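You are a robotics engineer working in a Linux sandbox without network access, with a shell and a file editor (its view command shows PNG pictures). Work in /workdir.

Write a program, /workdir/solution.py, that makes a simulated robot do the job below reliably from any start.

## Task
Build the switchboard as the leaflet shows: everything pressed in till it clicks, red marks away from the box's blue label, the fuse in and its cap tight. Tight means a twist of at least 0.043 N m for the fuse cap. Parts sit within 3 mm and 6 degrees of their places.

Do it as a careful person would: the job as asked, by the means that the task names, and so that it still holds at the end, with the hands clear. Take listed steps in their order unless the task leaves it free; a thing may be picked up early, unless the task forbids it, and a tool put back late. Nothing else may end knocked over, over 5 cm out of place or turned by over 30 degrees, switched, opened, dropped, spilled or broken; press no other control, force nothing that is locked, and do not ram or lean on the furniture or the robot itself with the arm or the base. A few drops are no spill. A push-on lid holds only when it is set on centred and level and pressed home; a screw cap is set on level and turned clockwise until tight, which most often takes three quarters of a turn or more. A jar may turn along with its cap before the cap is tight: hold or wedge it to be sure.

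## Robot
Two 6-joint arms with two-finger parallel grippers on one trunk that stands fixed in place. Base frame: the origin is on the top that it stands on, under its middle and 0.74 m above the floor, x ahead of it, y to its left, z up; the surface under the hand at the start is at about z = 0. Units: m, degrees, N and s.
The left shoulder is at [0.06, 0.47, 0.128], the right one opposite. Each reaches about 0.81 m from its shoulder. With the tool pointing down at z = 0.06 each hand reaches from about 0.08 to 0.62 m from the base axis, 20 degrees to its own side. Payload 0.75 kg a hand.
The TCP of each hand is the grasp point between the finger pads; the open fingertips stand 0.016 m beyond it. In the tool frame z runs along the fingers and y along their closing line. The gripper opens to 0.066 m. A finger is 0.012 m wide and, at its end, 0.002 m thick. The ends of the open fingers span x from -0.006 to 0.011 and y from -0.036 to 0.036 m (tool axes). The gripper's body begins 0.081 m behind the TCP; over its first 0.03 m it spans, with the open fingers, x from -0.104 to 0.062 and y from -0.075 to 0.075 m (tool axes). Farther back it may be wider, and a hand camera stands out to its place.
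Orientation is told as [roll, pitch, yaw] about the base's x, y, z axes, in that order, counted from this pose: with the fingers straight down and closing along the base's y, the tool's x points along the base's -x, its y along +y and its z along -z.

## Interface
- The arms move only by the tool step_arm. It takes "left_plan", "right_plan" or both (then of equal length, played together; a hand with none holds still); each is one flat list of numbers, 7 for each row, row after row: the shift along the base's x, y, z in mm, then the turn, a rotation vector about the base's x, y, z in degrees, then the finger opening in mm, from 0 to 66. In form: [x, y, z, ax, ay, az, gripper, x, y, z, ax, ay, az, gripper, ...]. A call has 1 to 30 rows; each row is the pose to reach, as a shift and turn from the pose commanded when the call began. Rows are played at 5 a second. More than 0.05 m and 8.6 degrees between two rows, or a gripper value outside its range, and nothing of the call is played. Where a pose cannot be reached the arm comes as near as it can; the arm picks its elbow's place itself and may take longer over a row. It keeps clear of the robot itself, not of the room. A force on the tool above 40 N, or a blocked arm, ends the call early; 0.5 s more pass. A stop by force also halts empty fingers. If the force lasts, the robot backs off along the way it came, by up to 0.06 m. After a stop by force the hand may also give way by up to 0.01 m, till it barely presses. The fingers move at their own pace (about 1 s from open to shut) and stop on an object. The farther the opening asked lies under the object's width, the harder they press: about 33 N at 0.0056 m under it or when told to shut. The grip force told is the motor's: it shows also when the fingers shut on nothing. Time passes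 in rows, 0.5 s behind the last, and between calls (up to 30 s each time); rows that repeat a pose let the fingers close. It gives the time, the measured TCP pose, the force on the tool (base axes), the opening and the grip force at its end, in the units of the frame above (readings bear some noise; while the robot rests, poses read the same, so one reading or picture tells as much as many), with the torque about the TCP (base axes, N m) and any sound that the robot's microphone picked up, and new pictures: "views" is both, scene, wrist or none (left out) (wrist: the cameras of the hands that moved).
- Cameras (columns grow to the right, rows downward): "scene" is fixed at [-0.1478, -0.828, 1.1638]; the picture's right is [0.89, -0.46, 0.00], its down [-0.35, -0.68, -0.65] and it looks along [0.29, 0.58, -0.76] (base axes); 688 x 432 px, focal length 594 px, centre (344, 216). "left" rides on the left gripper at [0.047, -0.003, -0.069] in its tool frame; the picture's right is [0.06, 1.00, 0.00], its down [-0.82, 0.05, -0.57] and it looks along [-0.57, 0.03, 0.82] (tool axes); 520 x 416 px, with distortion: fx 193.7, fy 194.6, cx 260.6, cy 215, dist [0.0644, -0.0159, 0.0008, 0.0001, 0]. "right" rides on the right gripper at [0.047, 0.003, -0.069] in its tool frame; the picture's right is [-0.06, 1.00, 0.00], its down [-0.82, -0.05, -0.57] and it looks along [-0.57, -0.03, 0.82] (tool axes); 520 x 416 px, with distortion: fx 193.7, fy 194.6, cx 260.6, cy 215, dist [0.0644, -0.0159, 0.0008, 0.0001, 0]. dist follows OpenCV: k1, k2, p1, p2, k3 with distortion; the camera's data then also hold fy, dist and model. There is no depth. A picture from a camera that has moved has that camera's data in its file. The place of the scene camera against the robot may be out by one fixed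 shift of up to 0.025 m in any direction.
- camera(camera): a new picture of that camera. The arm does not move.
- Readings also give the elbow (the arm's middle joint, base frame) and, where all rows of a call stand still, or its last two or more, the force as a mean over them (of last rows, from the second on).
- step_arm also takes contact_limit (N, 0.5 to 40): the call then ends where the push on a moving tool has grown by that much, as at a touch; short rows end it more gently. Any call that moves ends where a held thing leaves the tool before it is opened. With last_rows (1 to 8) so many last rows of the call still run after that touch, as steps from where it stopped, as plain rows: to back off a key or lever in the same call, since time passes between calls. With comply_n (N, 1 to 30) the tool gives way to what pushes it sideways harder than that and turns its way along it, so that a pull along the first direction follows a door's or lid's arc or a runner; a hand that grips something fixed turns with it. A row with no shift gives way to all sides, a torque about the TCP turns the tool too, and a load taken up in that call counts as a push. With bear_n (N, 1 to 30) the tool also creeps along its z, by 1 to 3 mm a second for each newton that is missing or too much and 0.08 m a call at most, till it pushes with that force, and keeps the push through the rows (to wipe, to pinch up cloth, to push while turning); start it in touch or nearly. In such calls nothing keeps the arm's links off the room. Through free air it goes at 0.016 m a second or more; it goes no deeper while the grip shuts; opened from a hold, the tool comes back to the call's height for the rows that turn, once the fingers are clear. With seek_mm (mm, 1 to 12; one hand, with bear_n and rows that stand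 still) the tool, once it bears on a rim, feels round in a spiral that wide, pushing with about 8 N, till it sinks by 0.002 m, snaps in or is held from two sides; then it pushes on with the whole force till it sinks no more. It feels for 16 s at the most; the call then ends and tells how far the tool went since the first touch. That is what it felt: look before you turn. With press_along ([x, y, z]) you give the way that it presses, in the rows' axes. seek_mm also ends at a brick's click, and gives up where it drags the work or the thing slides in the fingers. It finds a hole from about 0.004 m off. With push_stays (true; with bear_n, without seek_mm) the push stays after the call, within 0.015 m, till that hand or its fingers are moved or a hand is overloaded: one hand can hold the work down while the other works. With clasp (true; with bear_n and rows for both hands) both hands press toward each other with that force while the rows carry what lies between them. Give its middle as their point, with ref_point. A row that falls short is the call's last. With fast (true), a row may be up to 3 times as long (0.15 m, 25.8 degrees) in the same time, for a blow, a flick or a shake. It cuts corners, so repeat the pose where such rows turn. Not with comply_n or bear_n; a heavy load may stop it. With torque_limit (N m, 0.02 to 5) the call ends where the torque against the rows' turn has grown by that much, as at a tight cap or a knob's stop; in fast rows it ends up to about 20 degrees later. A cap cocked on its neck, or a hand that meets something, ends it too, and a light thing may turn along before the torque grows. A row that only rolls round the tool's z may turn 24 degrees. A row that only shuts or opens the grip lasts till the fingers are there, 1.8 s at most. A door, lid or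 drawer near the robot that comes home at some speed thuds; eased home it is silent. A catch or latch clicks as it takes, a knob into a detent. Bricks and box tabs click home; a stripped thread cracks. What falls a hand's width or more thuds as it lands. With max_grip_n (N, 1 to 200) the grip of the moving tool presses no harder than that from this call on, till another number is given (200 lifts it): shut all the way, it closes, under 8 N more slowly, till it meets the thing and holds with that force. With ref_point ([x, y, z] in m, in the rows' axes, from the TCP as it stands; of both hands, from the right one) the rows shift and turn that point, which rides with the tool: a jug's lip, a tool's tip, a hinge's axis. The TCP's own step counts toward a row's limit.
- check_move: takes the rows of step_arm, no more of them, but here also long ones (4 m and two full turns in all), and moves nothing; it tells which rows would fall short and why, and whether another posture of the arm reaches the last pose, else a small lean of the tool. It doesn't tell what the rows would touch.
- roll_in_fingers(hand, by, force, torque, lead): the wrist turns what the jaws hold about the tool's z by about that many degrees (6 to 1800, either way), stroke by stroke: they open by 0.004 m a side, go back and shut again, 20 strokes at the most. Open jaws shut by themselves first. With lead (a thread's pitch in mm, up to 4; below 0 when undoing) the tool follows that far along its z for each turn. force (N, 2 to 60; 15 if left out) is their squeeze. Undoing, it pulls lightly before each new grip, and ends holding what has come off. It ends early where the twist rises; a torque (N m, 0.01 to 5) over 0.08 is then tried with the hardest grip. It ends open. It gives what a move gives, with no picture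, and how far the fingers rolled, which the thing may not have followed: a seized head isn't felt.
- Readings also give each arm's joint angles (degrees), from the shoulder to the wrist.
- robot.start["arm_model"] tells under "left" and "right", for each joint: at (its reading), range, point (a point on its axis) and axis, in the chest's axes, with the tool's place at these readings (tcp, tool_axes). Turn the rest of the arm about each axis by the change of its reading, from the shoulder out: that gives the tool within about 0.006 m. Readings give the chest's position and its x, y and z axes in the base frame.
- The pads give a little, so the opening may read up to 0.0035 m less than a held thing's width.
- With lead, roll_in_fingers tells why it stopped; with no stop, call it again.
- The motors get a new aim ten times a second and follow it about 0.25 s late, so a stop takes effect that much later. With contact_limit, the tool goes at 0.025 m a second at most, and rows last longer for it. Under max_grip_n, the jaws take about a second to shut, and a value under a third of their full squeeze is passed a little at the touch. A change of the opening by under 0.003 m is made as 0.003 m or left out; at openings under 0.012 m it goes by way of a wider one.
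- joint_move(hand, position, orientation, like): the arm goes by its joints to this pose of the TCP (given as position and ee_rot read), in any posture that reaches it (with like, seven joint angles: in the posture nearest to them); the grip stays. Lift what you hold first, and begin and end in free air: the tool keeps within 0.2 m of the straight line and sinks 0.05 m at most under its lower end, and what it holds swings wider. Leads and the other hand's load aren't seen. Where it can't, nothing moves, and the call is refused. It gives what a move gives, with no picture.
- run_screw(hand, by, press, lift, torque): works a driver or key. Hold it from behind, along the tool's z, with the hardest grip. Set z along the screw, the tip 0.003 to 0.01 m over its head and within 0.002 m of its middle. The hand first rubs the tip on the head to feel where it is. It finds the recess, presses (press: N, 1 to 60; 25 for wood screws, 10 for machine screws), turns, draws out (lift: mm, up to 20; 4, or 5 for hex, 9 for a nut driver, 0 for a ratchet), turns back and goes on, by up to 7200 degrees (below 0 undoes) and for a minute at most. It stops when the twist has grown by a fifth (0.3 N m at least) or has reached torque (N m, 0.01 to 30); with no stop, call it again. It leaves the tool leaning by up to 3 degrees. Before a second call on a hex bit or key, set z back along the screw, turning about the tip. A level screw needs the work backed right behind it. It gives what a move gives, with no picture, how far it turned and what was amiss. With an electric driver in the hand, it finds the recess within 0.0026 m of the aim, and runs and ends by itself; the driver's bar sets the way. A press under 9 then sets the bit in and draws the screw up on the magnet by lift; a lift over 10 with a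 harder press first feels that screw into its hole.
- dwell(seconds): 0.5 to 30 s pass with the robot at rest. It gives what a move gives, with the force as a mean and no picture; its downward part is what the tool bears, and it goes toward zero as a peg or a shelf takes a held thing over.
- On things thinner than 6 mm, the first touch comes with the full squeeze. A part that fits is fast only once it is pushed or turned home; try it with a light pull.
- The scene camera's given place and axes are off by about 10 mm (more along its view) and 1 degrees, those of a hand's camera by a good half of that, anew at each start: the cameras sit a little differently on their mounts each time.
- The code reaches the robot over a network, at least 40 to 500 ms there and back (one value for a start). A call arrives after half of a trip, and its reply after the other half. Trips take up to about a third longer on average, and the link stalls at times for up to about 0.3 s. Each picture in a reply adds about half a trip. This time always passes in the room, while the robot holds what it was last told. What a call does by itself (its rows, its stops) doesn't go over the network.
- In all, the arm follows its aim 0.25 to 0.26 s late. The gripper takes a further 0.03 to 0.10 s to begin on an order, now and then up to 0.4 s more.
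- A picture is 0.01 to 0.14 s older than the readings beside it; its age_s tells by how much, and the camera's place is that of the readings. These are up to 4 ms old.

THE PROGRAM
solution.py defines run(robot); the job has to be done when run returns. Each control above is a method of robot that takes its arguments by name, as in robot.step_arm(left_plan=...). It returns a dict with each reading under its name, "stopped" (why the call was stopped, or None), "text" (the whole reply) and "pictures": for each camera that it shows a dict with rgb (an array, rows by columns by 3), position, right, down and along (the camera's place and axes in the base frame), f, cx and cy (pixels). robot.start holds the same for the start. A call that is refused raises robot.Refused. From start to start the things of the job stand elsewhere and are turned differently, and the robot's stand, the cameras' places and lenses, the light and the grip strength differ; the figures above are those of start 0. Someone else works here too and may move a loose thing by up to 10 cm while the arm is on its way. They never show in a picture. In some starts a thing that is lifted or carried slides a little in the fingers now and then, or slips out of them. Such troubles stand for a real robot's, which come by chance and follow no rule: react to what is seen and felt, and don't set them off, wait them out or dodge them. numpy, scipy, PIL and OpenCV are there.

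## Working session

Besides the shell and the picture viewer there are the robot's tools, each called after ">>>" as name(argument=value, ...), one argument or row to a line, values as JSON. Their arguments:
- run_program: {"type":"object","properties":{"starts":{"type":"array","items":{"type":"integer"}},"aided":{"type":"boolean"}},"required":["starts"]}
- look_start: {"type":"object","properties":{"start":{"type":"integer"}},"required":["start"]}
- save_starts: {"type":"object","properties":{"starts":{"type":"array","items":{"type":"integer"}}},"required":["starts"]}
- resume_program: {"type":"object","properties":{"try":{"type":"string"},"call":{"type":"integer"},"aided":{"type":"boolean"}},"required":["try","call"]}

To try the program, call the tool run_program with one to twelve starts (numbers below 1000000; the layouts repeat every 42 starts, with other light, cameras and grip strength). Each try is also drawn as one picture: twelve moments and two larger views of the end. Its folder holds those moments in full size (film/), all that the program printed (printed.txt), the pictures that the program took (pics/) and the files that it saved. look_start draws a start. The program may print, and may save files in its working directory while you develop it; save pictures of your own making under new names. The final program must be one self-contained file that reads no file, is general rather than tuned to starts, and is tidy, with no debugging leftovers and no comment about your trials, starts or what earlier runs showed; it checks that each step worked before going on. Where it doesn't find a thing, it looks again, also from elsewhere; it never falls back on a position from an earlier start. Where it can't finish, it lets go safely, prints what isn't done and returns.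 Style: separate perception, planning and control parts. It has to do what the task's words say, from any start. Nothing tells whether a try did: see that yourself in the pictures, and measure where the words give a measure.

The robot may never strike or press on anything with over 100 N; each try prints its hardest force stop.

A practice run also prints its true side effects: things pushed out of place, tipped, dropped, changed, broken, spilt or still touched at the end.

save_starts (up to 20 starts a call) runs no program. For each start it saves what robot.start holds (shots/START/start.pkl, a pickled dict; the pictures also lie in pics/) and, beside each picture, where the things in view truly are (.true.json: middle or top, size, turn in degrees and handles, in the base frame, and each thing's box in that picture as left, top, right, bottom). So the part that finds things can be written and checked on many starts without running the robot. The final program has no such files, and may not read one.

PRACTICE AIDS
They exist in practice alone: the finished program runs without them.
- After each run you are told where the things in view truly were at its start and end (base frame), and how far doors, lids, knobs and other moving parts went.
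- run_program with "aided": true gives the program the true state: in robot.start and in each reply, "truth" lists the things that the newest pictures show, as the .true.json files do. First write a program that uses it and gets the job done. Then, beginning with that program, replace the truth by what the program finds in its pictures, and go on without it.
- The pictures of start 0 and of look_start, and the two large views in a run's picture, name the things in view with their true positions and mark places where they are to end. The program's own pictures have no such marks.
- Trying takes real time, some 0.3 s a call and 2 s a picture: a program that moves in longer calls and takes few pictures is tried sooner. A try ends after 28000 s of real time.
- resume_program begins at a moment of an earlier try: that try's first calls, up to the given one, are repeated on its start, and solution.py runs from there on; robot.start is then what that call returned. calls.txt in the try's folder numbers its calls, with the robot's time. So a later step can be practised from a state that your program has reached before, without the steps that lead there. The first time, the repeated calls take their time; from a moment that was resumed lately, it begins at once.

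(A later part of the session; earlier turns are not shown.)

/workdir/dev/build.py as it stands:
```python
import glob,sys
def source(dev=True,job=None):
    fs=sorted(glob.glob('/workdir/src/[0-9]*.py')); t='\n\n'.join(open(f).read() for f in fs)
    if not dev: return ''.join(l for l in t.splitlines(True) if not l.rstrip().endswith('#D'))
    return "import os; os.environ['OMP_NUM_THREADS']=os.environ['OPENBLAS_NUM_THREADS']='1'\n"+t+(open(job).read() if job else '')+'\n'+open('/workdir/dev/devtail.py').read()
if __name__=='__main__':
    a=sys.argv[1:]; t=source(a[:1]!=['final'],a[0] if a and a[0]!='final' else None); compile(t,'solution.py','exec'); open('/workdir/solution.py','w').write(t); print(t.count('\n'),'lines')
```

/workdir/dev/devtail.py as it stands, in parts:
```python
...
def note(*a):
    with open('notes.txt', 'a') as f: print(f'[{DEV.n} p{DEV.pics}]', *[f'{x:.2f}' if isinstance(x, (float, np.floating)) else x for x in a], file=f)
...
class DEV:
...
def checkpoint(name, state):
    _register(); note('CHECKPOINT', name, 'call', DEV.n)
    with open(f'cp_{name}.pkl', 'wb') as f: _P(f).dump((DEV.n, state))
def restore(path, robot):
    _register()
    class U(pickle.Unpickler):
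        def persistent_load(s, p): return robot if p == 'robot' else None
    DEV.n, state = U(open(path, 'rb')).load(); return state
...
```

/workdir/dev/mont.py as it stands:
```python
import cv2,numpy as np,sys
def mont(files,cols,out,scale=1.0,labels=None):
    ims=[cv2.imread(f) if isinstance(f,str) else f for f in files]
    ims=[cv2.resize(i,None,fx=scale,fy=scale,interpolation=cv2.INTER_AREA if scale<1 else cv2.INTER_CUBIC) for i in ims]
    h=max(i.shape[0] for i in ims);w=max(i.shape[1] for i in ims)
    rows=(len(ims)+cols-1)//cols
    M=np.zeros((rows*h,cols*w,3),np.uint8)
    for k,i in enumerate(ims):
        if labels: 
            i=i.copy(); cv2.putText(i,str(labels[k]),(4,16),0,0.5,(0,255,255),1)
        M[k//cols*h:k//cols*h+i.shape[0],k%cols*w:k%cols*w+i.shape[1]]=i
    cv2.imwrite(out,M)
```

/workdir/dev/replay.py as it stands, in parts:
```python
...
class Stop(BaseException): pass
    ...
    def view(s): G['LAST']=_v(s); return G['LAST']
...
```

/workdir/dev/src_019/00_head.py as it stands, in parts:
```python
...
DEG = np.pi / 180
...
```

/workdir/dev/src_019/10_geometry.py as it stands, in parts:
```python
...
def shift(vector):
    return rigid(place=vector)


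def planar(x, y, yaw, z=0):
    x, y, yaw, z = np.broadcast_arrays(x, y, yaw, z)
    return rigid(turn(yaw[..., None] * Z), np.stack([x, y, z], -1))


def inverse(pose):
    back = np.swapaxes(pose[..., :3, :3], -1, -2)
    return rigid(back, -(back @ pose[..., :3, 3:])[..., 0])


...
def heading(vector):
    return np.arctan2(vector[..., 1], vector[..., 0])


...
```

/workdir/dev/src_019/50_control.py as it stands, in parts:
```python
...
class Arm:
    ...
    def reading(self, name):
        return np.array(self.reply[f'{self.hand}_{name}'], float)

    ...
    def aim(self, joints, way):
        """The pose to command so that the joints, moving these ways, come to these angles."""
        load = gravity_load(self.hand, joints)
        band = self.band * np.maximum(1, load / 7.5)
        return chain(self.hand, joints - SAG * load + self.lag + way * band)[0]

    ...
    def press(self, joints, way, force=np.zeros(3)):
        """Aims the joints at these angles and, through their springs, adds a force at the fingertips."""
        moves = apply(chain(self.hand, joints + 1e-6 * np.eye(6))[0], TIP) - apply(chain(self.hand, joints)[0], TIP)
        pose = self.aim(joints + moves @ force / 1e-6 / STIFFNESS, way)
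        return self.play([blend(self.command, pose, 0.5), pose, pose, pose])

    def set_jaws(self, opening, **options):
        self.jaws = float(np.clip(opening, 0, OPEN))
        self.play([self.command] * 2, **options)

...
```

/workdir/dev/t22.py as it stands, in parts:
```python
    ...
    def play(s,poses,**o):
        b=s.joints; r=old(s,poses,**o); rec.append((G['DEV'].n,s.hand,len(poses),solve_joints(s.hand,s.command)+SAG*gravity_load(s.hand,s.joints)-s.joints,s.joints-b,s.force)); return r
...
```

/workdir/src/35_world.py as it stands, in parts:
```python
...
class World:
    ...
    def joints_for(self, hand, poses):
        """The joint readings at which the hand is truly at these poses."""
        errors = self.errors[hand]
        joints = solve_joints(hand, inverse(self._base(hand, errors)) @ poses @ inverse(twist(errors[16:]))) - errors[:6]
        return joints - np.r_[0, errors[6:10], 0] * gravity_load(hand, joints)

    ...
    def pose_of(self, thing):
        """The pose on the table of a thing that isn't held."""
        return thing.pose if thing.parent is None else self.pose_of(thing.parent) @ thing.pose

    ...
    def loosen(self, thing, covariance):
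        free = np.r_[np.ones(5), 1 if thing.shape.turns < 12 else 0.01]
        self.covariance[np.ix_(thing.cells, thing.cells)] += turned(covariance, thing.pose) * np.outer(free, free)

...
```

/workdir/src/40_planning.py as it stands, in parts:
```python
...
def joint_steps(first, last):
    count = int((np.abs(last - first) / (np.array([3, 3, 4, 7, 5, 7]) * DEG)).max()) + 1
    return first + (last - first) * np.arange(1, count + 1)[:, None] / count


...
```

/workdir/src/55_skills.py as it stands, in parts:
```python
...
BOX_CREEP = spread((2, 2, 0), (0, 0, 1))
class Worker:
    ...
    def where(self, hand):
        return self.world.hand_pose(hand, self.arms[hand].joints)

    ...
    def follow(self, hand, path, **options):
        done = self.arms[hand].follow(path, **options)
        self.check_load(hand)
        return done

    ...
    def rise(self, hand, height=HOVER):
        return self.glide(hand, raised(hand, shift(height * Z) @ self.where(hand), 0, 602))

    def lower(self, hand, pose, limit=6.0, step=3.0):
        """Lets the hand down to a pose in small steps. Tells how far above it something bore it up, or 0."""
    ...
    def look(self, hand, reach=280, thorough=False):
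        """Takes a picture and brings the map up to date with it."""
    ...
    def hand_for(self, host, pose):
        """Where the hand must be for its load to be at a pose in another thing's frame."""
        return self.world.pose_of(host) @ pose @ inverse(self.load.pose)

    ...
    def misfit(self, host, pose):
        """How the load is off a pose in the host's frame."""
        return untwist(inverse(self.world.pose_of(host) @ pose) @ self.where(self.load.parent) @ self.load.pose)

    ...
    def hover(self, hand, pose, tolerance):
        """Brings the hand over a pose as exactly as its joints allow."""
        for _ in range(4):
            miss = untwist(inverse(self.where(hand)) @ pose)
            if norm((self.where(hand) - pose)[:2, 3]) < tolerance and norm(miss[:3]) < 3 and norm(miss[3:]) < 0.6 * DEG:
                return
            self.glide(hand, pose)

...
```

```bash
cd /workdir; cat runs/026_start5/notes.txt | cut -c1-250
```

```text
[781 p1] [([0.354, 0.07, 0.02], 176.0), ([0.413, 0.104, 0.06], 157.0)]
[786 p2] [([0.354, 0.07, 0.02], 176.0), ([0.413, 0.104, 0.06], 157.0)]
[792 p3] CHECKPOINT around call 792
[796 p3] turn 8 z [-0.32  0.35 -0.  ] lag -0.27 T [-0.01  0.01 -0.01] F [-0.7  1.5 -0.8] 17.80 
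[800 p4] turn 16 z [-0.26  0.11  0.  ] lag -0.40 T [0.   0.01 0.05] F [-0.5 -0.9  0.9] 17.80 [([0.354, 0.07, 0.02], 176.0), ([0.413, 0.104, 0.06], 141.0)]
[803 p4] turn 24 z [-0.7   0.59 -0.  ] lag -0.03 T [ 0.    0.02 -0.01] F [-1.8  1.8 -0.7] 17.80 
[807 p5] turn 32 z [-0.74  0.49 -0.1 ] lag -0.13 T [-0.01  0.    0.02] F [-1.4  0.2 -0.6] 17.80 [([0.354, 0.07, 0.02], 176.0), ([0.413, 0.105, 0.06], 125.0)]
[810 p5] turn 40 z [-0.78  0.51 -0.2 ] lag -0.13 T [-0.01  0.03 -0.01] F [ 1.4 -2.3  1.7] 17.80 
[814 p6] turn 48 z [-1.02  1.05 -0.12] lag 0.17 T [0.01 0.   0.02] F [-2.2  2.3 -0.5] 17.80 [([0.353, 0.07, 0.02], 176.0), ([0.412, 0.105, 0.059], 109.0)]
[817 p6] turn 56 z [-1.04  1.11 -0.21] lag 0.06 T [-0.03 -0.02  0.  ] F [-1.4  0.7  0.1] 17.80 
[821 p7] turn 64 z [-1.07  0.89 -0.22] lag -0.27 T [0.02 0.02 0.02] F [-2.9  2.9 -1.5] 17.80 [([0.353, 0.07, 0.02], 176.0), ([0.412, 0.105, 0.059], 93.0)]
[824 p7] turn 72 z [-1.07  0.98 -0.21] lag -0.10 T [0.   0.04 0.02] F [-0.5 -0.3  1.5] 17.80 
[828 p8] turn 80 z [-1.28  1.19 -0.23] lag 0.13 T [-0.01  0.04 -0.01] F [-1.8  2.8  0. ] 17.80 [([0.353, 0.07, 0.02], 176.0), ([0.412, 0.105, 0.059], 77.0)]
[831 p8] turn 88 z [-1.26  1.21 -0.33] lag -0.04 T [-0.01  0.   -0.02] F [-3.2  2.4 -0.2] 17.80 
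[835 p9] turn 96 z [-1.12  1.04 -0.33] lag 0.03 T [ 0.01  0.   -0.01] F [-2.2  3.4  0.4] 17.80 [([0.354, 0.07, 0.02], 176.0), ([0.413, 0.105, 0.059], 61.0)]
[838 p9] turn 104 z [-1.17  1.07 -0.33] lag -0.20 T [0.01 0.   0.  ] F [-1.1  0.5  0.3] 17.80 
[842 p10] turn 112 z [-1.19  1.21 -0.43] lag -0.14 T [0.02 0.05 0.01] F [ 0.   0.  -0.5] 17.80 [([0.354, 0.07, 0.02], 176.0), ([0.413, 0.105, 0.059], 45.0)]
[845 p10] turn 120 z [-0.9   1.06 -0.34] lag -0.08 T [ 0.02 -0.02  0.04] F [-2.9  3.1  0.4] 17.80 
[849 p11] turn 128 z [-0.99  1.2  -0.35] lag -0.24 T [0.02 0.03 0.  ] F [-3.3  2.8  1.1] 17.80 [([0.354, 0.07, 0.02], 176.0), ([0.413, 0.105, 0.059], 29.0)]
[852 p11] turn 136 z [-0.96  1.24 -0.35] lag -0.03 T [-0.01  0.03 -0.01] F [0.1 0.  0.2] 17.80 
[856 p12] turn 144 z [-0.9   1.27 -0.44] lag 0.05 T [0.01 0.01 0.01] F [0.  0.5 0.3] 17.80 [([0.354, 0.07, 0.02], 176.0), ([0.413, 0.105, 0.059], 13.0)]
[859 p12] turn 152 z [-0.83  1.39 -0.44] lag -0.12 T [ 0.   -0.01  0.01] F [-0.4  0.8  0. ] 17.80 
[863 p13] turn 160 z [-0.95  1.6  -0.45] lag 0.01 T [ 0.03 -0.01  0.01] F [-0.2  0.4 -0.2] 17.80 [([0.354, 0.07, 0.02], 176.0), ([0.413, 0.105, 0.059], -3.0)]
[866 p13] turn 168 z [-0.84  1.6  -0.54] lag -0.24 T [ 0.01 -0.04  0.01] F [-0.2  0.1  0.3] 17.80 
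[870 p14] turn 176 z [-0.63  1.48 -0.55] lag 0.11 T [0.02 0.   0.01] F [-2.1  2.2 -0.1] 17.80 [([0.354, 0.07, 0.02], 176.0), ([0.413, 0.105, 0.059], -19.0)]
[873 p14] turn 184 z [-0.61  1.55 -0.66] lag -0.23 T [-0.02  0.05 -0.05] F [-0.6  0.1  0.5] 17.80 
[877 p15] turn 192 z [-0.49  1.49 -0.66] lag -0.39 T [0.03 0.04 0.06] F [-2.2  1.9 -0.8] 17.80 [([0.354, 0.07, 0.02], 176.0), ([0.413, 0.104, 0.059], -35.0)]
[880 p15] turn 200 z [-0.34  1.52 -0.76] lag -0.04 T [0.02 0.   0.  ] F [-1.2  0.6  0.8] 17.80 
[884 p16] turn 208 z [-0.2   1.43 -0.76] lag -0.12 T [-0.01 -0.01  0.  ] F [-1.2  0.3 -0.4] 17.80 [([0.354, 0.07, 0.02], 176.0), ([0.413, 0.104, 0.059], -51.0)]
[887 p16] turn 216 z [-0.16  1.42 -0.76] lag -0.40 T [0.03 0.04 0.  ] F [-0.7  0.7 -0.1] 17.80 
[891 p17] turn 224 z [-0.02  1.39 -0.86] lag -0.11 T [-0.01 -0.02 -0.01] F [-0.5  0.6  1.1] 17.80 [([0.354, 0.07, 0.02], 176.0), ([0.413, 0.104, 0.059], -67.0)]
[894 p17] turn 232 z [ 0.12  1.23 -0.86] lag 0.04 T [0.07 0.   0.01] F [-0.9  1.1  0.4] 17.80 
[898 p18] turn 240 z [ 0.34  1.07 -0.86] lag -0.25 T [-0.01  0.06  0.01] F [-0.5  0.6  0.3] 17.80 [([0.354, 0.069, 0.02], 176.0), ([0.413, 0.104, 0.059], -83.0)]
[901 p18] turn 248 z [ 0.56  0.88 -0.95] lag 0.19 T [0.03 0.   0.02] F [ 1.7 -1.5  2.4] 17.80 
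[905 p19] turn 256 z [ 0.57  0.48 -1.04] lag 0.04 T [0.02 0.02 0.  ] F [ 2.3 -1.   2. ] 17.80 [([0.354, 0.069, 0.02], 175.0), ([0.414, 0.104, 0.059], -99.0)]
[908 p19] turn 264 z [ 0.65  0.36 -1.03] lag 0.02 T [ 0.05 -0.01  0.01] F [ 1.2 -2.3  0.6] 17.80 
[912 p20] turn 272 z [ 0.82  0.14 -1.03] lag -0.37 T [ 0.03 -0.02  0.  ] F [ 1.2 -1.3  2.6] 17.80 [([0.354, 0.069, 0.02], 175.0), ([0.414, 0.103, 0.059], -115.0)]
[915 p20] turn 280 z [ 0.78  0.11 -1.02] lag -0.17 T [ 0.   -0.01  0.02] F [ 0.9 -0.8  0.1] 17.80 
[919 p21] turn 288 z [ 0.82  0.07 -1.11] lag -0.20 T [ 0.02  0.04 -0.04] F [ 2.8 -2.7  2.4] 17.80 [([0.354, 0.069, 0.02], 175.0), ([0.414, 0.104, 0.059], -131.0)]
[922 p21] turn 296 z [ 0.74  0.03 -1.1 ] lag -0.28 T [-0.01 -0.02  0.06] F [ 1.7 -1.8  1. ] 17.80 
[926 p22] turn 304 z [ 0.73  0.19 -1.12] lag -0.30 T [0.   0.02 0.04] F [ 1.5 -1.1  2.5] 17.80 [([0.354, 0.069, 0.02], 176.0), ([0.413, 0.104, 0.058], -147.0)]
[929 p22] turn 312 z [ 0.71  0.15 -1.11] lag -0.40 T [-0.02  0.01  0.02] F [ 2.2 -2.6  2.6] 17.80 
[933 p23] turn 320 z [-0.35  1.31 -1.45] lag -0.17 T [0.   0.   0.03] F [-2.5  3.   1. ] 17.80 [([0.353, 0.07, 0.02], 176.0), ([0.412, 0.105, 0.058], -163.0)]
[933 p23] cpu 1.34
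```

```bash
cd /workdir; cat > dev/x_cap.py <<'E'

def run(robot):
    job = restore('/workdir/runs/026_start5/cp_around.pkl', robot); DEV.n = 933
    worker, world = job.worker, job.world
    host = job.fitted[4]; hand = 'left'; arm = worker.arms[hand]
    arm.reply = robot.start; arm.command = arm.aim(arm.joints, 0)
    def tr(): return [(t['centre'], t['yaw']) for t in DEV.truth if t['name'] in ('fuse cap', 'switchboard box')]
    for stroke in range(2):
        arm.set_jaws(30)
        j = arm.joints; j[5] = 160*DEG
        worker.follow(hand, joint_steps(arm.joints, j))
        checkpoint(f'around{stroke}', job)
        arm.set_jaws(0)
        j = arm.joints; p0 = worker.where(hand); big = 0
        for angle in range(8, 321, 8):
            last = j
            j = world.joints_for(hand, shift(-angle/250*Z) @ p0 @ planar(0, 0, angle*DEG))
            way = np.array([0,0,0,0,0,np.sign(j[5]-last[5])])
            arm.press(j, way, -2*Z)
            T = [arm.reading('torque')[2]]
            for _ in range(2):
                arm.play([arm.command]); T.append(arm.reading('torque')[2])
            show = angle % 40 == 0 or np.mean(T) > 0.04
            if show: arm.view()
            note('turn', angle, 'z', (worker.where(hand) - p0)[:3,3], 'lag', (j - arm.joints)[5]/DEG, 'T', np.array(T), 'F', arm.force, arm.opening, tr() if show else '')
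            big += np.mean(T) > 0.06
            if big > 10: return
E
python dev/build.py dev/x_cap.py
```

```text
2092 lines
```

>>> resume_program(
  try="026_start5",
  call=933,
  aided=true,
)

```text
start 5: the program ran to its end; ended at 1848 s after 75 calls; force stops 0; side effects: wb fuse cap is still touched; picture: runs/027_start5/film.png
truly, at the start (base frame, m): switchboard box middle [0.353, 0.07, 0.02], turned 175.0 degrees; cartridge fuse middle [0.347, -0.294, 0.021], turned -79.0 degrees; switch module middle [0.291, 0.268, 0.011], turned 0.0 degrees; socket module middle [0.056, -0.309, 0.016], turned 53.0 degrees; switch module middle [0.065, 0.314, 0.011], turned 156.0 degrees; socket module middle [0.159, -0.228, 0.016], turned -155.0 degrees; fuse holder module middle [0.311, 0.393, 0.011], turned -130.0 degrees; pilot light module middle [0.117, 0.041, 0.01], turned 153.0 degrees; switch module middle [0.175, 0.126, 0.011], turned -63.0 degrees; bell push module middle [0.374, 0.405, 0.01], turned 5.0 degrees; fan regulator module middle [0.253, -0.184, 0.021], turned -44.0 degrees; regulator knob middle [0.215, -0.009, 0.008], turned -176.0 degrees; fuse cap middle [0.232, -0.057, 0.009], turned 136.0 degrees; cover frame middle [0.435, 0.261, 0.004], turned 66.0 degrees; cover frame middle [0.408, -0.158, 0.004], turned -143.0 degrees; switchboard leaflet middle [0.619, 0.055, 0.133], turned -90.0 degrees
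truly, at the end (base frame, m): switchboard box middle [0.363, 0.145, 0.02], turned 106.0 degrees; switch module middle [0.341, 0.08, 0.036], turned 106.0 degrees; socket module middle [0.313, 0.178, 0.034], turned 106.0 degrees; switch module middle [0.404, 0.145, 0.036], turned 106.0 degrees; socket module middle [0.331, 0.113, 0.034], turned 106.0 degrees; fuse holder module middle [0.416, 0.101, 0.036], turned -75.0 degrees; pilot light module middle [0.41, 0.123, 0.035], turned -74.0 degrees; switch module middle [0.323, 0.145, 0.036], turned 106.0 degrees; bell push module middle [0.398, 0.166, 0.035], turned 106.0 degrees; fan regulator module middle [0.388, 0.199, 0.039], turned 106.0 degrees; regulator knob middle [0.388, 0.199, 0.058], turned 107.0 degrees; fuse cap middle [0.416, 0.101, 0.058], turned 46.0 degrees; cover frame middle [0.4, 0.155, 0.044], turned -74.0 degrees; cover frame middle [0.325, 0.134, 0.044], turned -74.0 degrees; switchboard leaflet middle [0.619, 0.055, 0.133], turned -90.0 degrees; fuse block middle [0.347, -0.294, 0.008], turned -79.0 degrees
```

```bash
cd /workdir; cat runs/027_start5/notes.txt | cut -c1-200
```

```text
[937 p0] CHECKPOINT around0 call 937
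[941 p0] turn 8 z [-0.22 -0.26 -0.08] lag 0.50 T [0.04 0.04 0.03] F [ 1.5 -1.   2.6] 17.60 
[944 p0] turn 16 z [-0.97 -0.   -0.29] lag 0.48 T [0.01 0.02 0.02] F [-1.7  0.8  0. ] 17.60 
[947 p0] turn 24 z [-1.21 -0.22 -0.28] lag 0.46 T [0.03 0.   0.02] F [-0.4 -0.3  1.5] 17.60 
[950 p0] turn 32 z [-1.76  0.18 -0.31] lag 0.44 T [-0.01  0.01  0.01] F [-3.8  3.8  0.7] 17.60 
[954 p1] turn 40 z [-1.79 -0.1  -0.3 ] lag 0.28 T [0.02 0.03 0.03] F [-2.   2.2 -0.4] 17.60 [([0.353, 0.07, 0.02], 176.0), ([0.412, 0.105, 0.058], 157.0)]
[957 p1] turn 48 z [-1.93 -0.26 -0.39] lag 0.56 T [0.01 0.01 0.  ] F [-2.7  1.7 -0.1] 17.60 
[960 p1] turn 56 z [-2.17 -0.2  -0.51] lag 0.27 T [0.04 0.   0.  ] F [-4.2  3.7  0.8] 17.60 
[964 p2] turn 64 z [-2.18 -0.43 -0.6 ] lag 0.03 T [0.06 0.04 0.07] F [-0.8 -0.1  1.6] 17.60 [([0.354, 0.07, 0.02], 176.0), ([0.413, 0.104, 0.058], 133.0)]
[968 p3] turn 72 z [-2.19 -0.44 -0.6 ] lag -0.28 T [0.1  0.08 0.05] F [-0.5  0.3  2.2] 17.60 [([0.354, 0.069, 0.02], 176.0), ([0.413, 0.104, 0.058], 125.0)]
[972 p4] turn 80 z [-2.1  -0.63 -0.62] lag -0.37 T [0.08 0.08 0.12] F [-2.2  1.8  0. ] 17.60 [([0.354, 0.069, 0.02], 175.0), ([0.414, 0.104, 0.058], 117.0)]
[976 p5] turn 88 z [-1.67 -0.01 -0.43] lag -0.58 T [0.13 0.14 0.14] F [-3.7  3.   0.4] 17.60 [([0.351, 0.077, 0.02], 169.0), ([0.414, 0.104, 0.058], 110.0)]
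[980 p6] turn 96 z [-0.83  0.11 -0.43] lag -1.25 T [0.19 0.22 0.21] F [-0.5  0.5  1.3] 17.60 [([0.35, 0.084, 0.02], 162.0), ([0.415, 0.104, 0.058], 102.0)]
[984 p7] turn 104 z [-0.87  0.64 -0.44] lag -1.31 T [0.24 0.24 0.18] F [-1.4  0.6  0.9] 17.60 [([0.348, 0.094, 0.02], 154.0), ([0.415, 0.104, 0.058], 94.0)]
[988 p8] turn 112 z [-0.91  0.8  -0.35] lag -0.70 T [0.16 0.16 0.15] F [-3.5  3.8  0.4] 17.60 [([0.347, 0.104, 0.02], 145.0), ([0.415, 0.104, 0.058], 86.0)]
[992 p9] turn 120 z [-0.82  0.74 -0.35] lag -0.62 T [0.14 0.13 0.18] F [-2.9  3.5 -0.1] 17.60 [([0.348, 0.113, 0.02], 137.0), ([0.415, 0.103, 0.058], 78.0)]
[996 p10] turn 128 z [-0.61  0.68 -0.35] lag -0.78 T [0.17 0.19 0.18] F [-1.6  2.  -0.6] 17.60 [([0.35, 0.121, 0.02], 130.0), ([0.416, 0.103, 0.058], 70.0)]
[1000 p11] turn 136 z [-0.89  0.72 -0.36] lag -0.96 T [0.22 0.23 0.23] F [-2.3  2.4  0.5] 17.60 [([0.352, 0.13, 0.02], 122.0), ([0.415, 0.103, 0.058], 62.0)]
[1004 p12] turn 144 z [-0.74  0.35 -0.37] lag -1.12 T [0.14 0.16 0.22] F [-1.8  2.5  0.1] 17.60 [([0.357, 0.138, 0.02], 114.0), ([0.415, 0.102, 0.058], 54.0)]
[1008 p13] turn 152 z [-0.17  0.18 -0.37] lag -1.00 T [0.2  0.16 0.18] F [-1.5  1.  -0.3] 17.60 [([0.363, 0.145, 0.02], 106.0), ([0.416, 0.101, 0.058], 46.0)]
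[1008 p13] cpu 0.63
```

```bash
cd /workdir; cat dev/t15.py; cat dev/off.py | head -40
```

```text
exec(open('/workdir/dev/t14.py').read().split("if __name__")[0])
LAY=pickle.load(open('/workdir/dev/layouts.pkl','rb')); rng=np.random.default_rng(0)
for k in (map(int,sys.argv[1:]) if sys.argv[1:] else range(42)):
    w=World(); P=Planner(w)
    for t in [t for t in LAY[k] if t['name'] in NAME]:
        kind=NAME[t['name']]; c=np.array(t['centre'])*1000; sh=SHAPES[kind]
        T=planar(c[0],c[1],t['yaw']*DEG)@(sh.rests[rng.integers(1,3)] if t['tilt']>60 else np.eye(4))
        if kind=='fuse': T=T@FUSE_IN_BLOCK
        th=w.add(kind,T)
        if kind=='box': w.box=th
    out=[]; note=lambda *a:out.append(a); simulate(w,P)
    print(k,len(out),[(a[1],round(a[2]),a[3][0][2:],a[3][-1][2:]) for a in out if a[3][0][3]>5 or a[3][-1][3]>7],flush=True)
import os; os.environ['OMP_NUM_THREADS']=os.environ['OPENBLAS_NUM_THREADS']='1'
import glob,pickle,sys,time
exec('\n\n'.join(open(f).read() for f in sorted(glob.glob('/workdir/src/[0-9]*.py'))))
from mont import mont
np.set_printoptions(suppress=True,linewidth=200,precision=2)
def note(*a): print(*[f'{x:.2f}' if isinstance(x,(float,np.floating)) else x for x in a])
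def rd(r,h): return rigid(Rotation.from_euler('xyz',r[h+'_ee_rot'],degrees=True).as_matrix()@DOWN,np.array(r[h+'_position'])*1000)
def load(run): return pickle.load(open(glob.glob(f'/workdir/runs/{run}*/log.pkl')[0] if '_' not in run else f'/workdir/runs/{run}/log.pkl','rb'))
def mkview(r,h):
    p=dict(r['pictures'][h]); p['rgb']=cv2.imdecode(p['rgb'],1); v=View(p,h,solve_joints(h,rd(r,h)),r[h+'_opening']*1000); v.truth=r.get('truth'); return v
def views(L): return [mkview(r,h) for n,k,r in L[1:] for h in r.get('pictures') or {} if h!='scene']
PAL=np.array([(90,120,90),(255,255,255),(0,0,0),(220,140,90),(0,190,240),(0,0,255),(0,255,0)],np.uint8)
def bgr(v): return (255*np.clip(v.image[:,:,::-1]/220,0,1)**.8).astype(np.uint8)
def lab(v): return np.where(v.hidden[...,None],np.uint8(60),PAL[v.labels])
VERBOSE=False
NAME={'switchboard box':'box','cartridge fuse':'fuse','switch module':'switch','socket module':'socket','fuse holder module':'fuse holder','pilot light module':'pilot light','bell push module':'bell push','fan regulator module':'regulator','regulator knob':'knob','fuse cap':'fuse cap','cover frame':'frame','fuse block':'block'}
def alltruth(L):
    T={}
    for n,k,r in L:
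        for t in r.get('truth',[]):
            if t['name'] in NAME: T[(NAME[t['name']],tuple(t['centre']))]=t
    return [(k[0],np.array(k[1])*1000,t) for k,t in T.items()]
def overlay(w,v,scale=2,things=None):
    img=cv2.resize(bgr(v),None,fx=scale,fy=scale,interpolation=cv2.INTER_CUBIC)
    for t in things or w.things:
        if t.parent in HANDS and t.parent!=v.hand: continue
        M=w.in_camera(v,t); i,_=visible_edges(v,t.shape,M,w.scene(v,[t]),w.camera(v)[2,:3])
        for p in v.project(apply(M,t.shape.points[i])): cv2.circle(img,tuple(int(x) for x in ((p+.5)*scale-.5)*8),6,(0,255,255),-1,cv2.LINE_AA,3)
    return img
```

```bash
cd /workdir; cat > dev/x_fuse.py <<'E'

def run(robot):
    job = restore('/workdir/runs/024_start5/cp_fuseheld.pkl', robot)
    worker, world = job.worker, job.world
    part = worker.load; host = job.fitted[4]; hand = part.parent
    here = inverse(world.pose_of(host)) @ worker.where(hand) @ part.pose
    goal = planar(0, 0, heading(here[:, 0]), 14)
    for hop in [(0,0), (1,0), (-1,0), (0,1), (0,-1), (1.6,0), (-1.6,0), (0,1.6), (0,-1.6), (2.3,0), (-2.3,0), (0,2.3), (0,-2.3), (3,0), (-3,0), (0,3), (0,-3)]:
        world.loosen(world.box, BOX_CREEP/4)
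        view = worker.look(hand)
        pose = worker.hand_for(host, shift((*hop, 0)) @ goal)
        worker.hover(hand, shift(25*Z) @ pose, 0.35)
        before = (inverse(world.pose_of(host)) @ worker.where(hand) @ part.pose)[:3, 3]
        h = worker.lower(hand, shift(14*Z) @ pose, 4, 1.5)
        note('HOP', hop, h, before, (inverse(world.pose_of(host)) @ worker.where(hand) @ part.pose)[:3, 3], part.seen_in is view, part.pose[:3,3], part.pose[:3,2])
        worker.rise(hand, 25 - worker.misfit(host, goal)[2])
E
python dev/build.py dev/x_fuse.py
```

```text
2081 lines
```

>>> resume_program(
  try="024_start5",
  call=687,
)

```text
start 5: the program ran to its end; ended at 1707 s after 198 calls; force stops 0; side effects: wb fuse is still touched; picture: runs/028_start5/film.png
truly, at the start (base frame, m): switchboard box middle [0.353, 0.07, 0.02], turned 175.0 degrees; cartridge fuse middle [0.347, -0.294, 0.021], turned -79.0 degrees; switch module middle [0.291, 0.268, 0.011], turned 0.0 degrees; socket module middle [0.056, -0.309, 0.016], turned 53.0 degrees; switch module middle [0.065, 0.314, 0.011], turned 156.0 degrees; socket module middle [0.159, -0.228, 0.016], turned -155.0 degrees; fuse holder module middle [0.311, 0.393, 0.011], turned -130.0 degrees; pilot light module middle [0.117, 0.041, 0.01], turned 153.0 degrees; switch module middle [0.175, 0.126, 0.011], turned -63.0 degrees; bell push module middle [0.374, 0.405, 0.01], turned 5.0 degrees; fan regulator module middle [0.253, -0.184, 0.021], turned -44.0 degrees; regulator knob middle [0.215, -0.009, 0.008], turned -176.0 degrees; fuse cap middle [0.232, -0.057, 0.009], turned 136.0 degrees; cover frame middle [0.435, 0.261, 0.004], turned 66.0 degrees; cover frame middle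 [0.408, -0.158, 0.004], turned -143.0 degrees; switchboard leaflet middle [0.619, 0.055, 0.133], turned -90.0 degrees
truly, at the end (base frame, m): switchboard box middle [0.351, 0.064, 0.02], turned 174.0 degrees; cartridge fuse middle [0.412, 0.096, 0.076], turned 173.0 degrees; socket module middle [0.302, 0.03, 0.034], turned 174.0 degrees; switch module middle [0.367, 0.102, 0.036], turned 174.0 degrees; socket module middle [0.369, 0.023, 0.034], turned 174.0 degrees; fuse holder module middle [0.411, 0.097, 0.036], turned -6.0 degrees; pilot light module middle [0.389, 0.099, 0.035], turned -6.0 degrees; switch module middle [0.336, 0.027, 0.036], turned 174.0 degrees; bell push module middle [0.344, 0.105, 0.035], turned 174.0 degrees; fan regulator module middle [0.311, 0.108, 0.039], turned 174.0 degrees; regulator knob middle [0.311, 0.108, 0.058], turned 175.0 degrees; fuse cap middle [0.232, -0.057, 0.009], turned 136.0 degrees; cover frame middle [0.355, 0.103, 0.044], turned -6.0 degrees; cover frame middle [0.347, 0.025, 0.044], turned -6.0 degrees; switchboard leaflet middle [0.619, 0.055, 0.133], turned -90.0 degrees; lamp oil bowl middle [0.33, 0.565, 0.012], turned -90.0 degrees
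```

```bash
cd /workdir; cat runs/028_start5/notes.txt | cut -c1-200
```

```text
[688 p1]    measure fuse False score 0.00 len 0 in 0.33 shown 0.59 d [0. 0. 0. 0. 0. 0.]
[701 p1] HOP (0, 0) 0 [-0.14 -0.05 40.46] [ 0.35  0.63 23.29] False [-10.29   0.    35.55] [ 0.5   0.   -0.87]
[703 p2]    measure fuse False score 0.00 len 0 in 0.29 shown 0.59 d [0. 0. 0. 0. 0. 0.]
[710 p2] HOP (1, 0) 0 [ 0.94  0.38 36.6 ] [ 0.48  0.6  26.89] False [-10.29   0.    35.55] [ 0.5   0.   -0.87]
[712 p3]    measure fuse False score 0.00 len 0 in 0.40 shown 0.59 d [0. 0. 0. 0. 0. 0.]
[721 p3] HOP (-1, 0) 0 [-0.99  0.26 37.13] [-0.45  0.41 25.11] False [-10.29   0.    35.55] [ 0.5   0.   -0.87]
[723 p4]    measure fuse False score 0.00 len 0 in 0.40 shown 0.59 d [0. 0. 0. 0. 0. 0.]
[732 p4] HOP (0, 1) 0 [ 0.02  1.12 38.16] [ 0.15  0.97 26.69] False [-10.29   0.    35.55] [ 0.5   0.   -0.87]
[734 p5]    measure fuse False score 0.00 len 0 in 0.38 shown 0.59 d [0. 0. 0. 0. 0. 0.]
[747 p5] HOP (0, -1) 0 [-0.6  -1.26 40.41] [ 0.77  0.41 23.24] False [-10.29   0.    35.55] [ 0.5   0.   -0.87]
[749 p6]    measure fuse False score 0.00 len 0 in 0.40 shown 0.59 d [0. 0. 0. 0. 0. 0.]
[760 p6] HOP (1.6, 0) 0 [ 1.26  1.52 37.73] [ 0.15  0.51 27.41] False [-10.29   0.    35.55] [ 0.5   0.   -0.87]
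[762 p7]    measure fuse False score 0.00 len 0 in 0.33 shown 0.59 d [0. 0. 0. 0. 0. 0.]
[772 p7] HOP (-1.6, 0) 0 [-1.39  0.69 35.55] [ 0.28  0.67 22.19] False [-10.29   0.    35.55] [ 0.5   0.   -0.87]
[774 p8]    measure fuse False score 0.00 len 0 in 0.38 shown 0.59 d [0. 0. 0. 0. 0. 0.]
[785 p8] HOP (0, 1.6) 0 [ 0.01  1.29 39.21] [ 0.38  0.94 25.11] False [-10.29   0.    35.55] [ 0.5   0.   -0.87]
[787 p9]    measure fuse False score 0.00 len 0 in 0.43 shown 0.59 d [0. 0. 0. 0. 0. 0.]
[799 p9] HOP (0, -1.6) 0 [-0.35 -1.65 39.98] [-0.19 -0.63 25.04] False [-10.29   0.    35.55] [ 0.5   0.   -0.87]
[801 p10]    measure fuse False score 0.00 len 0 in 0.28 shown 0.59 d [0. 0. 0. 0. 0. 0.]
[812 p10] HOP (2.3, 0) 0 [ 2.01  0.03 39.42] [ 0.64  0.85 26.96] False [-10.29   0.    35.55] [ 0.5   0.   -0.87]
[814 p11]    measure fuse False score 0.00 len 0 in 0.42 shown 0.59 d [0. 0. 0. 0. 0. 0.]
[824 p11] HOP (-2.3, 0) 0 [-1.42  0.02 35.92] [-0.42  0.4  24.69] False [-10.29   0.    35.55] [ 0.5   0.   -0.87]
[826 p12]    measure fuse False score 0.00 len 0 in 0.46 shown 0.59 d [0. 0. 0. 0. 0. 0.]
[834 p12]    borne 6.37 [-0.3 -2.8  4.7]
[835 p12] HOP (0, 2.3) 6.37 [-1.17  2.17 39.31] [-0.46  2.86 34.37] False [-10.29   0.    35.55] [ 0.5   0.   -0.87]
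[837 p13]    measure fuse False score 0.00 len 0 in 0.33 shown 0.59 d [0. 0. 0. 0. 0. 0.]
[845 p13]    borne 6.28 [1.  2.9 8.4]
[846 p13] HOP (0, -2.3) 6.28 [-0.25 -1.65 39.54] [-1.1  -3.76 34.49] False [-10.29   0.    35.55] [ 0.5   0.   -0.87]
[848 p14]    measure fuse False score 0.00 len 0 in 0.34 shown 0.59 d [0. 0. 0. 0. 0. 0.]
[855 p14]    borne 6.35 [-1.2 -2.   4.4]
[856 p14] HOP (3, 0) 6.35 [ 2.26  0.19 38.98] [ 3.05  0.08 34.33] False [-10.29   0.    35.55] [ 0.5   0.   -0.87]
[858 p15]    measure fuse False score 0.00 len 0 in 0.30 shown 0.59 d [0. 0. 0. 0. 0. 0.]
[868 p15] HOP (-3, 0) 0 [-2.01 -0.06 36.77] [-0.9   0.17 22.78] False [-10.29   0.    35.55] [ 0.5   0.   -0.87]
[870 p16]    measure fuse False score 0.00 len 0 in 0.29 shown 0.59 d [0. 0. 0. 0. 0. 0.]
[873 p16]    borne 6.23 [0.5 1.  5.5]
[874 p16] HOP (0, 3) 6.23 [-0.08  3.08 38.44] [-0.84  3.19 34.35] False [-10.29   0.    35.55] [ 0.5   0.   -0.87]
[876 p17]    measure fuse False score 0.00 len 0 in 0.31 shown 0.59 d [0. 0. 0. 0. 0. 0.]
[884 p17] HOP (0, -3) 0 [ 0.13 -2.6  38.23] [-0.46 -1.01 23.08] False [-10.29   0.    35.55] [ 0.5   0.   -0.87]
[885 p17] cpu 3.17
```

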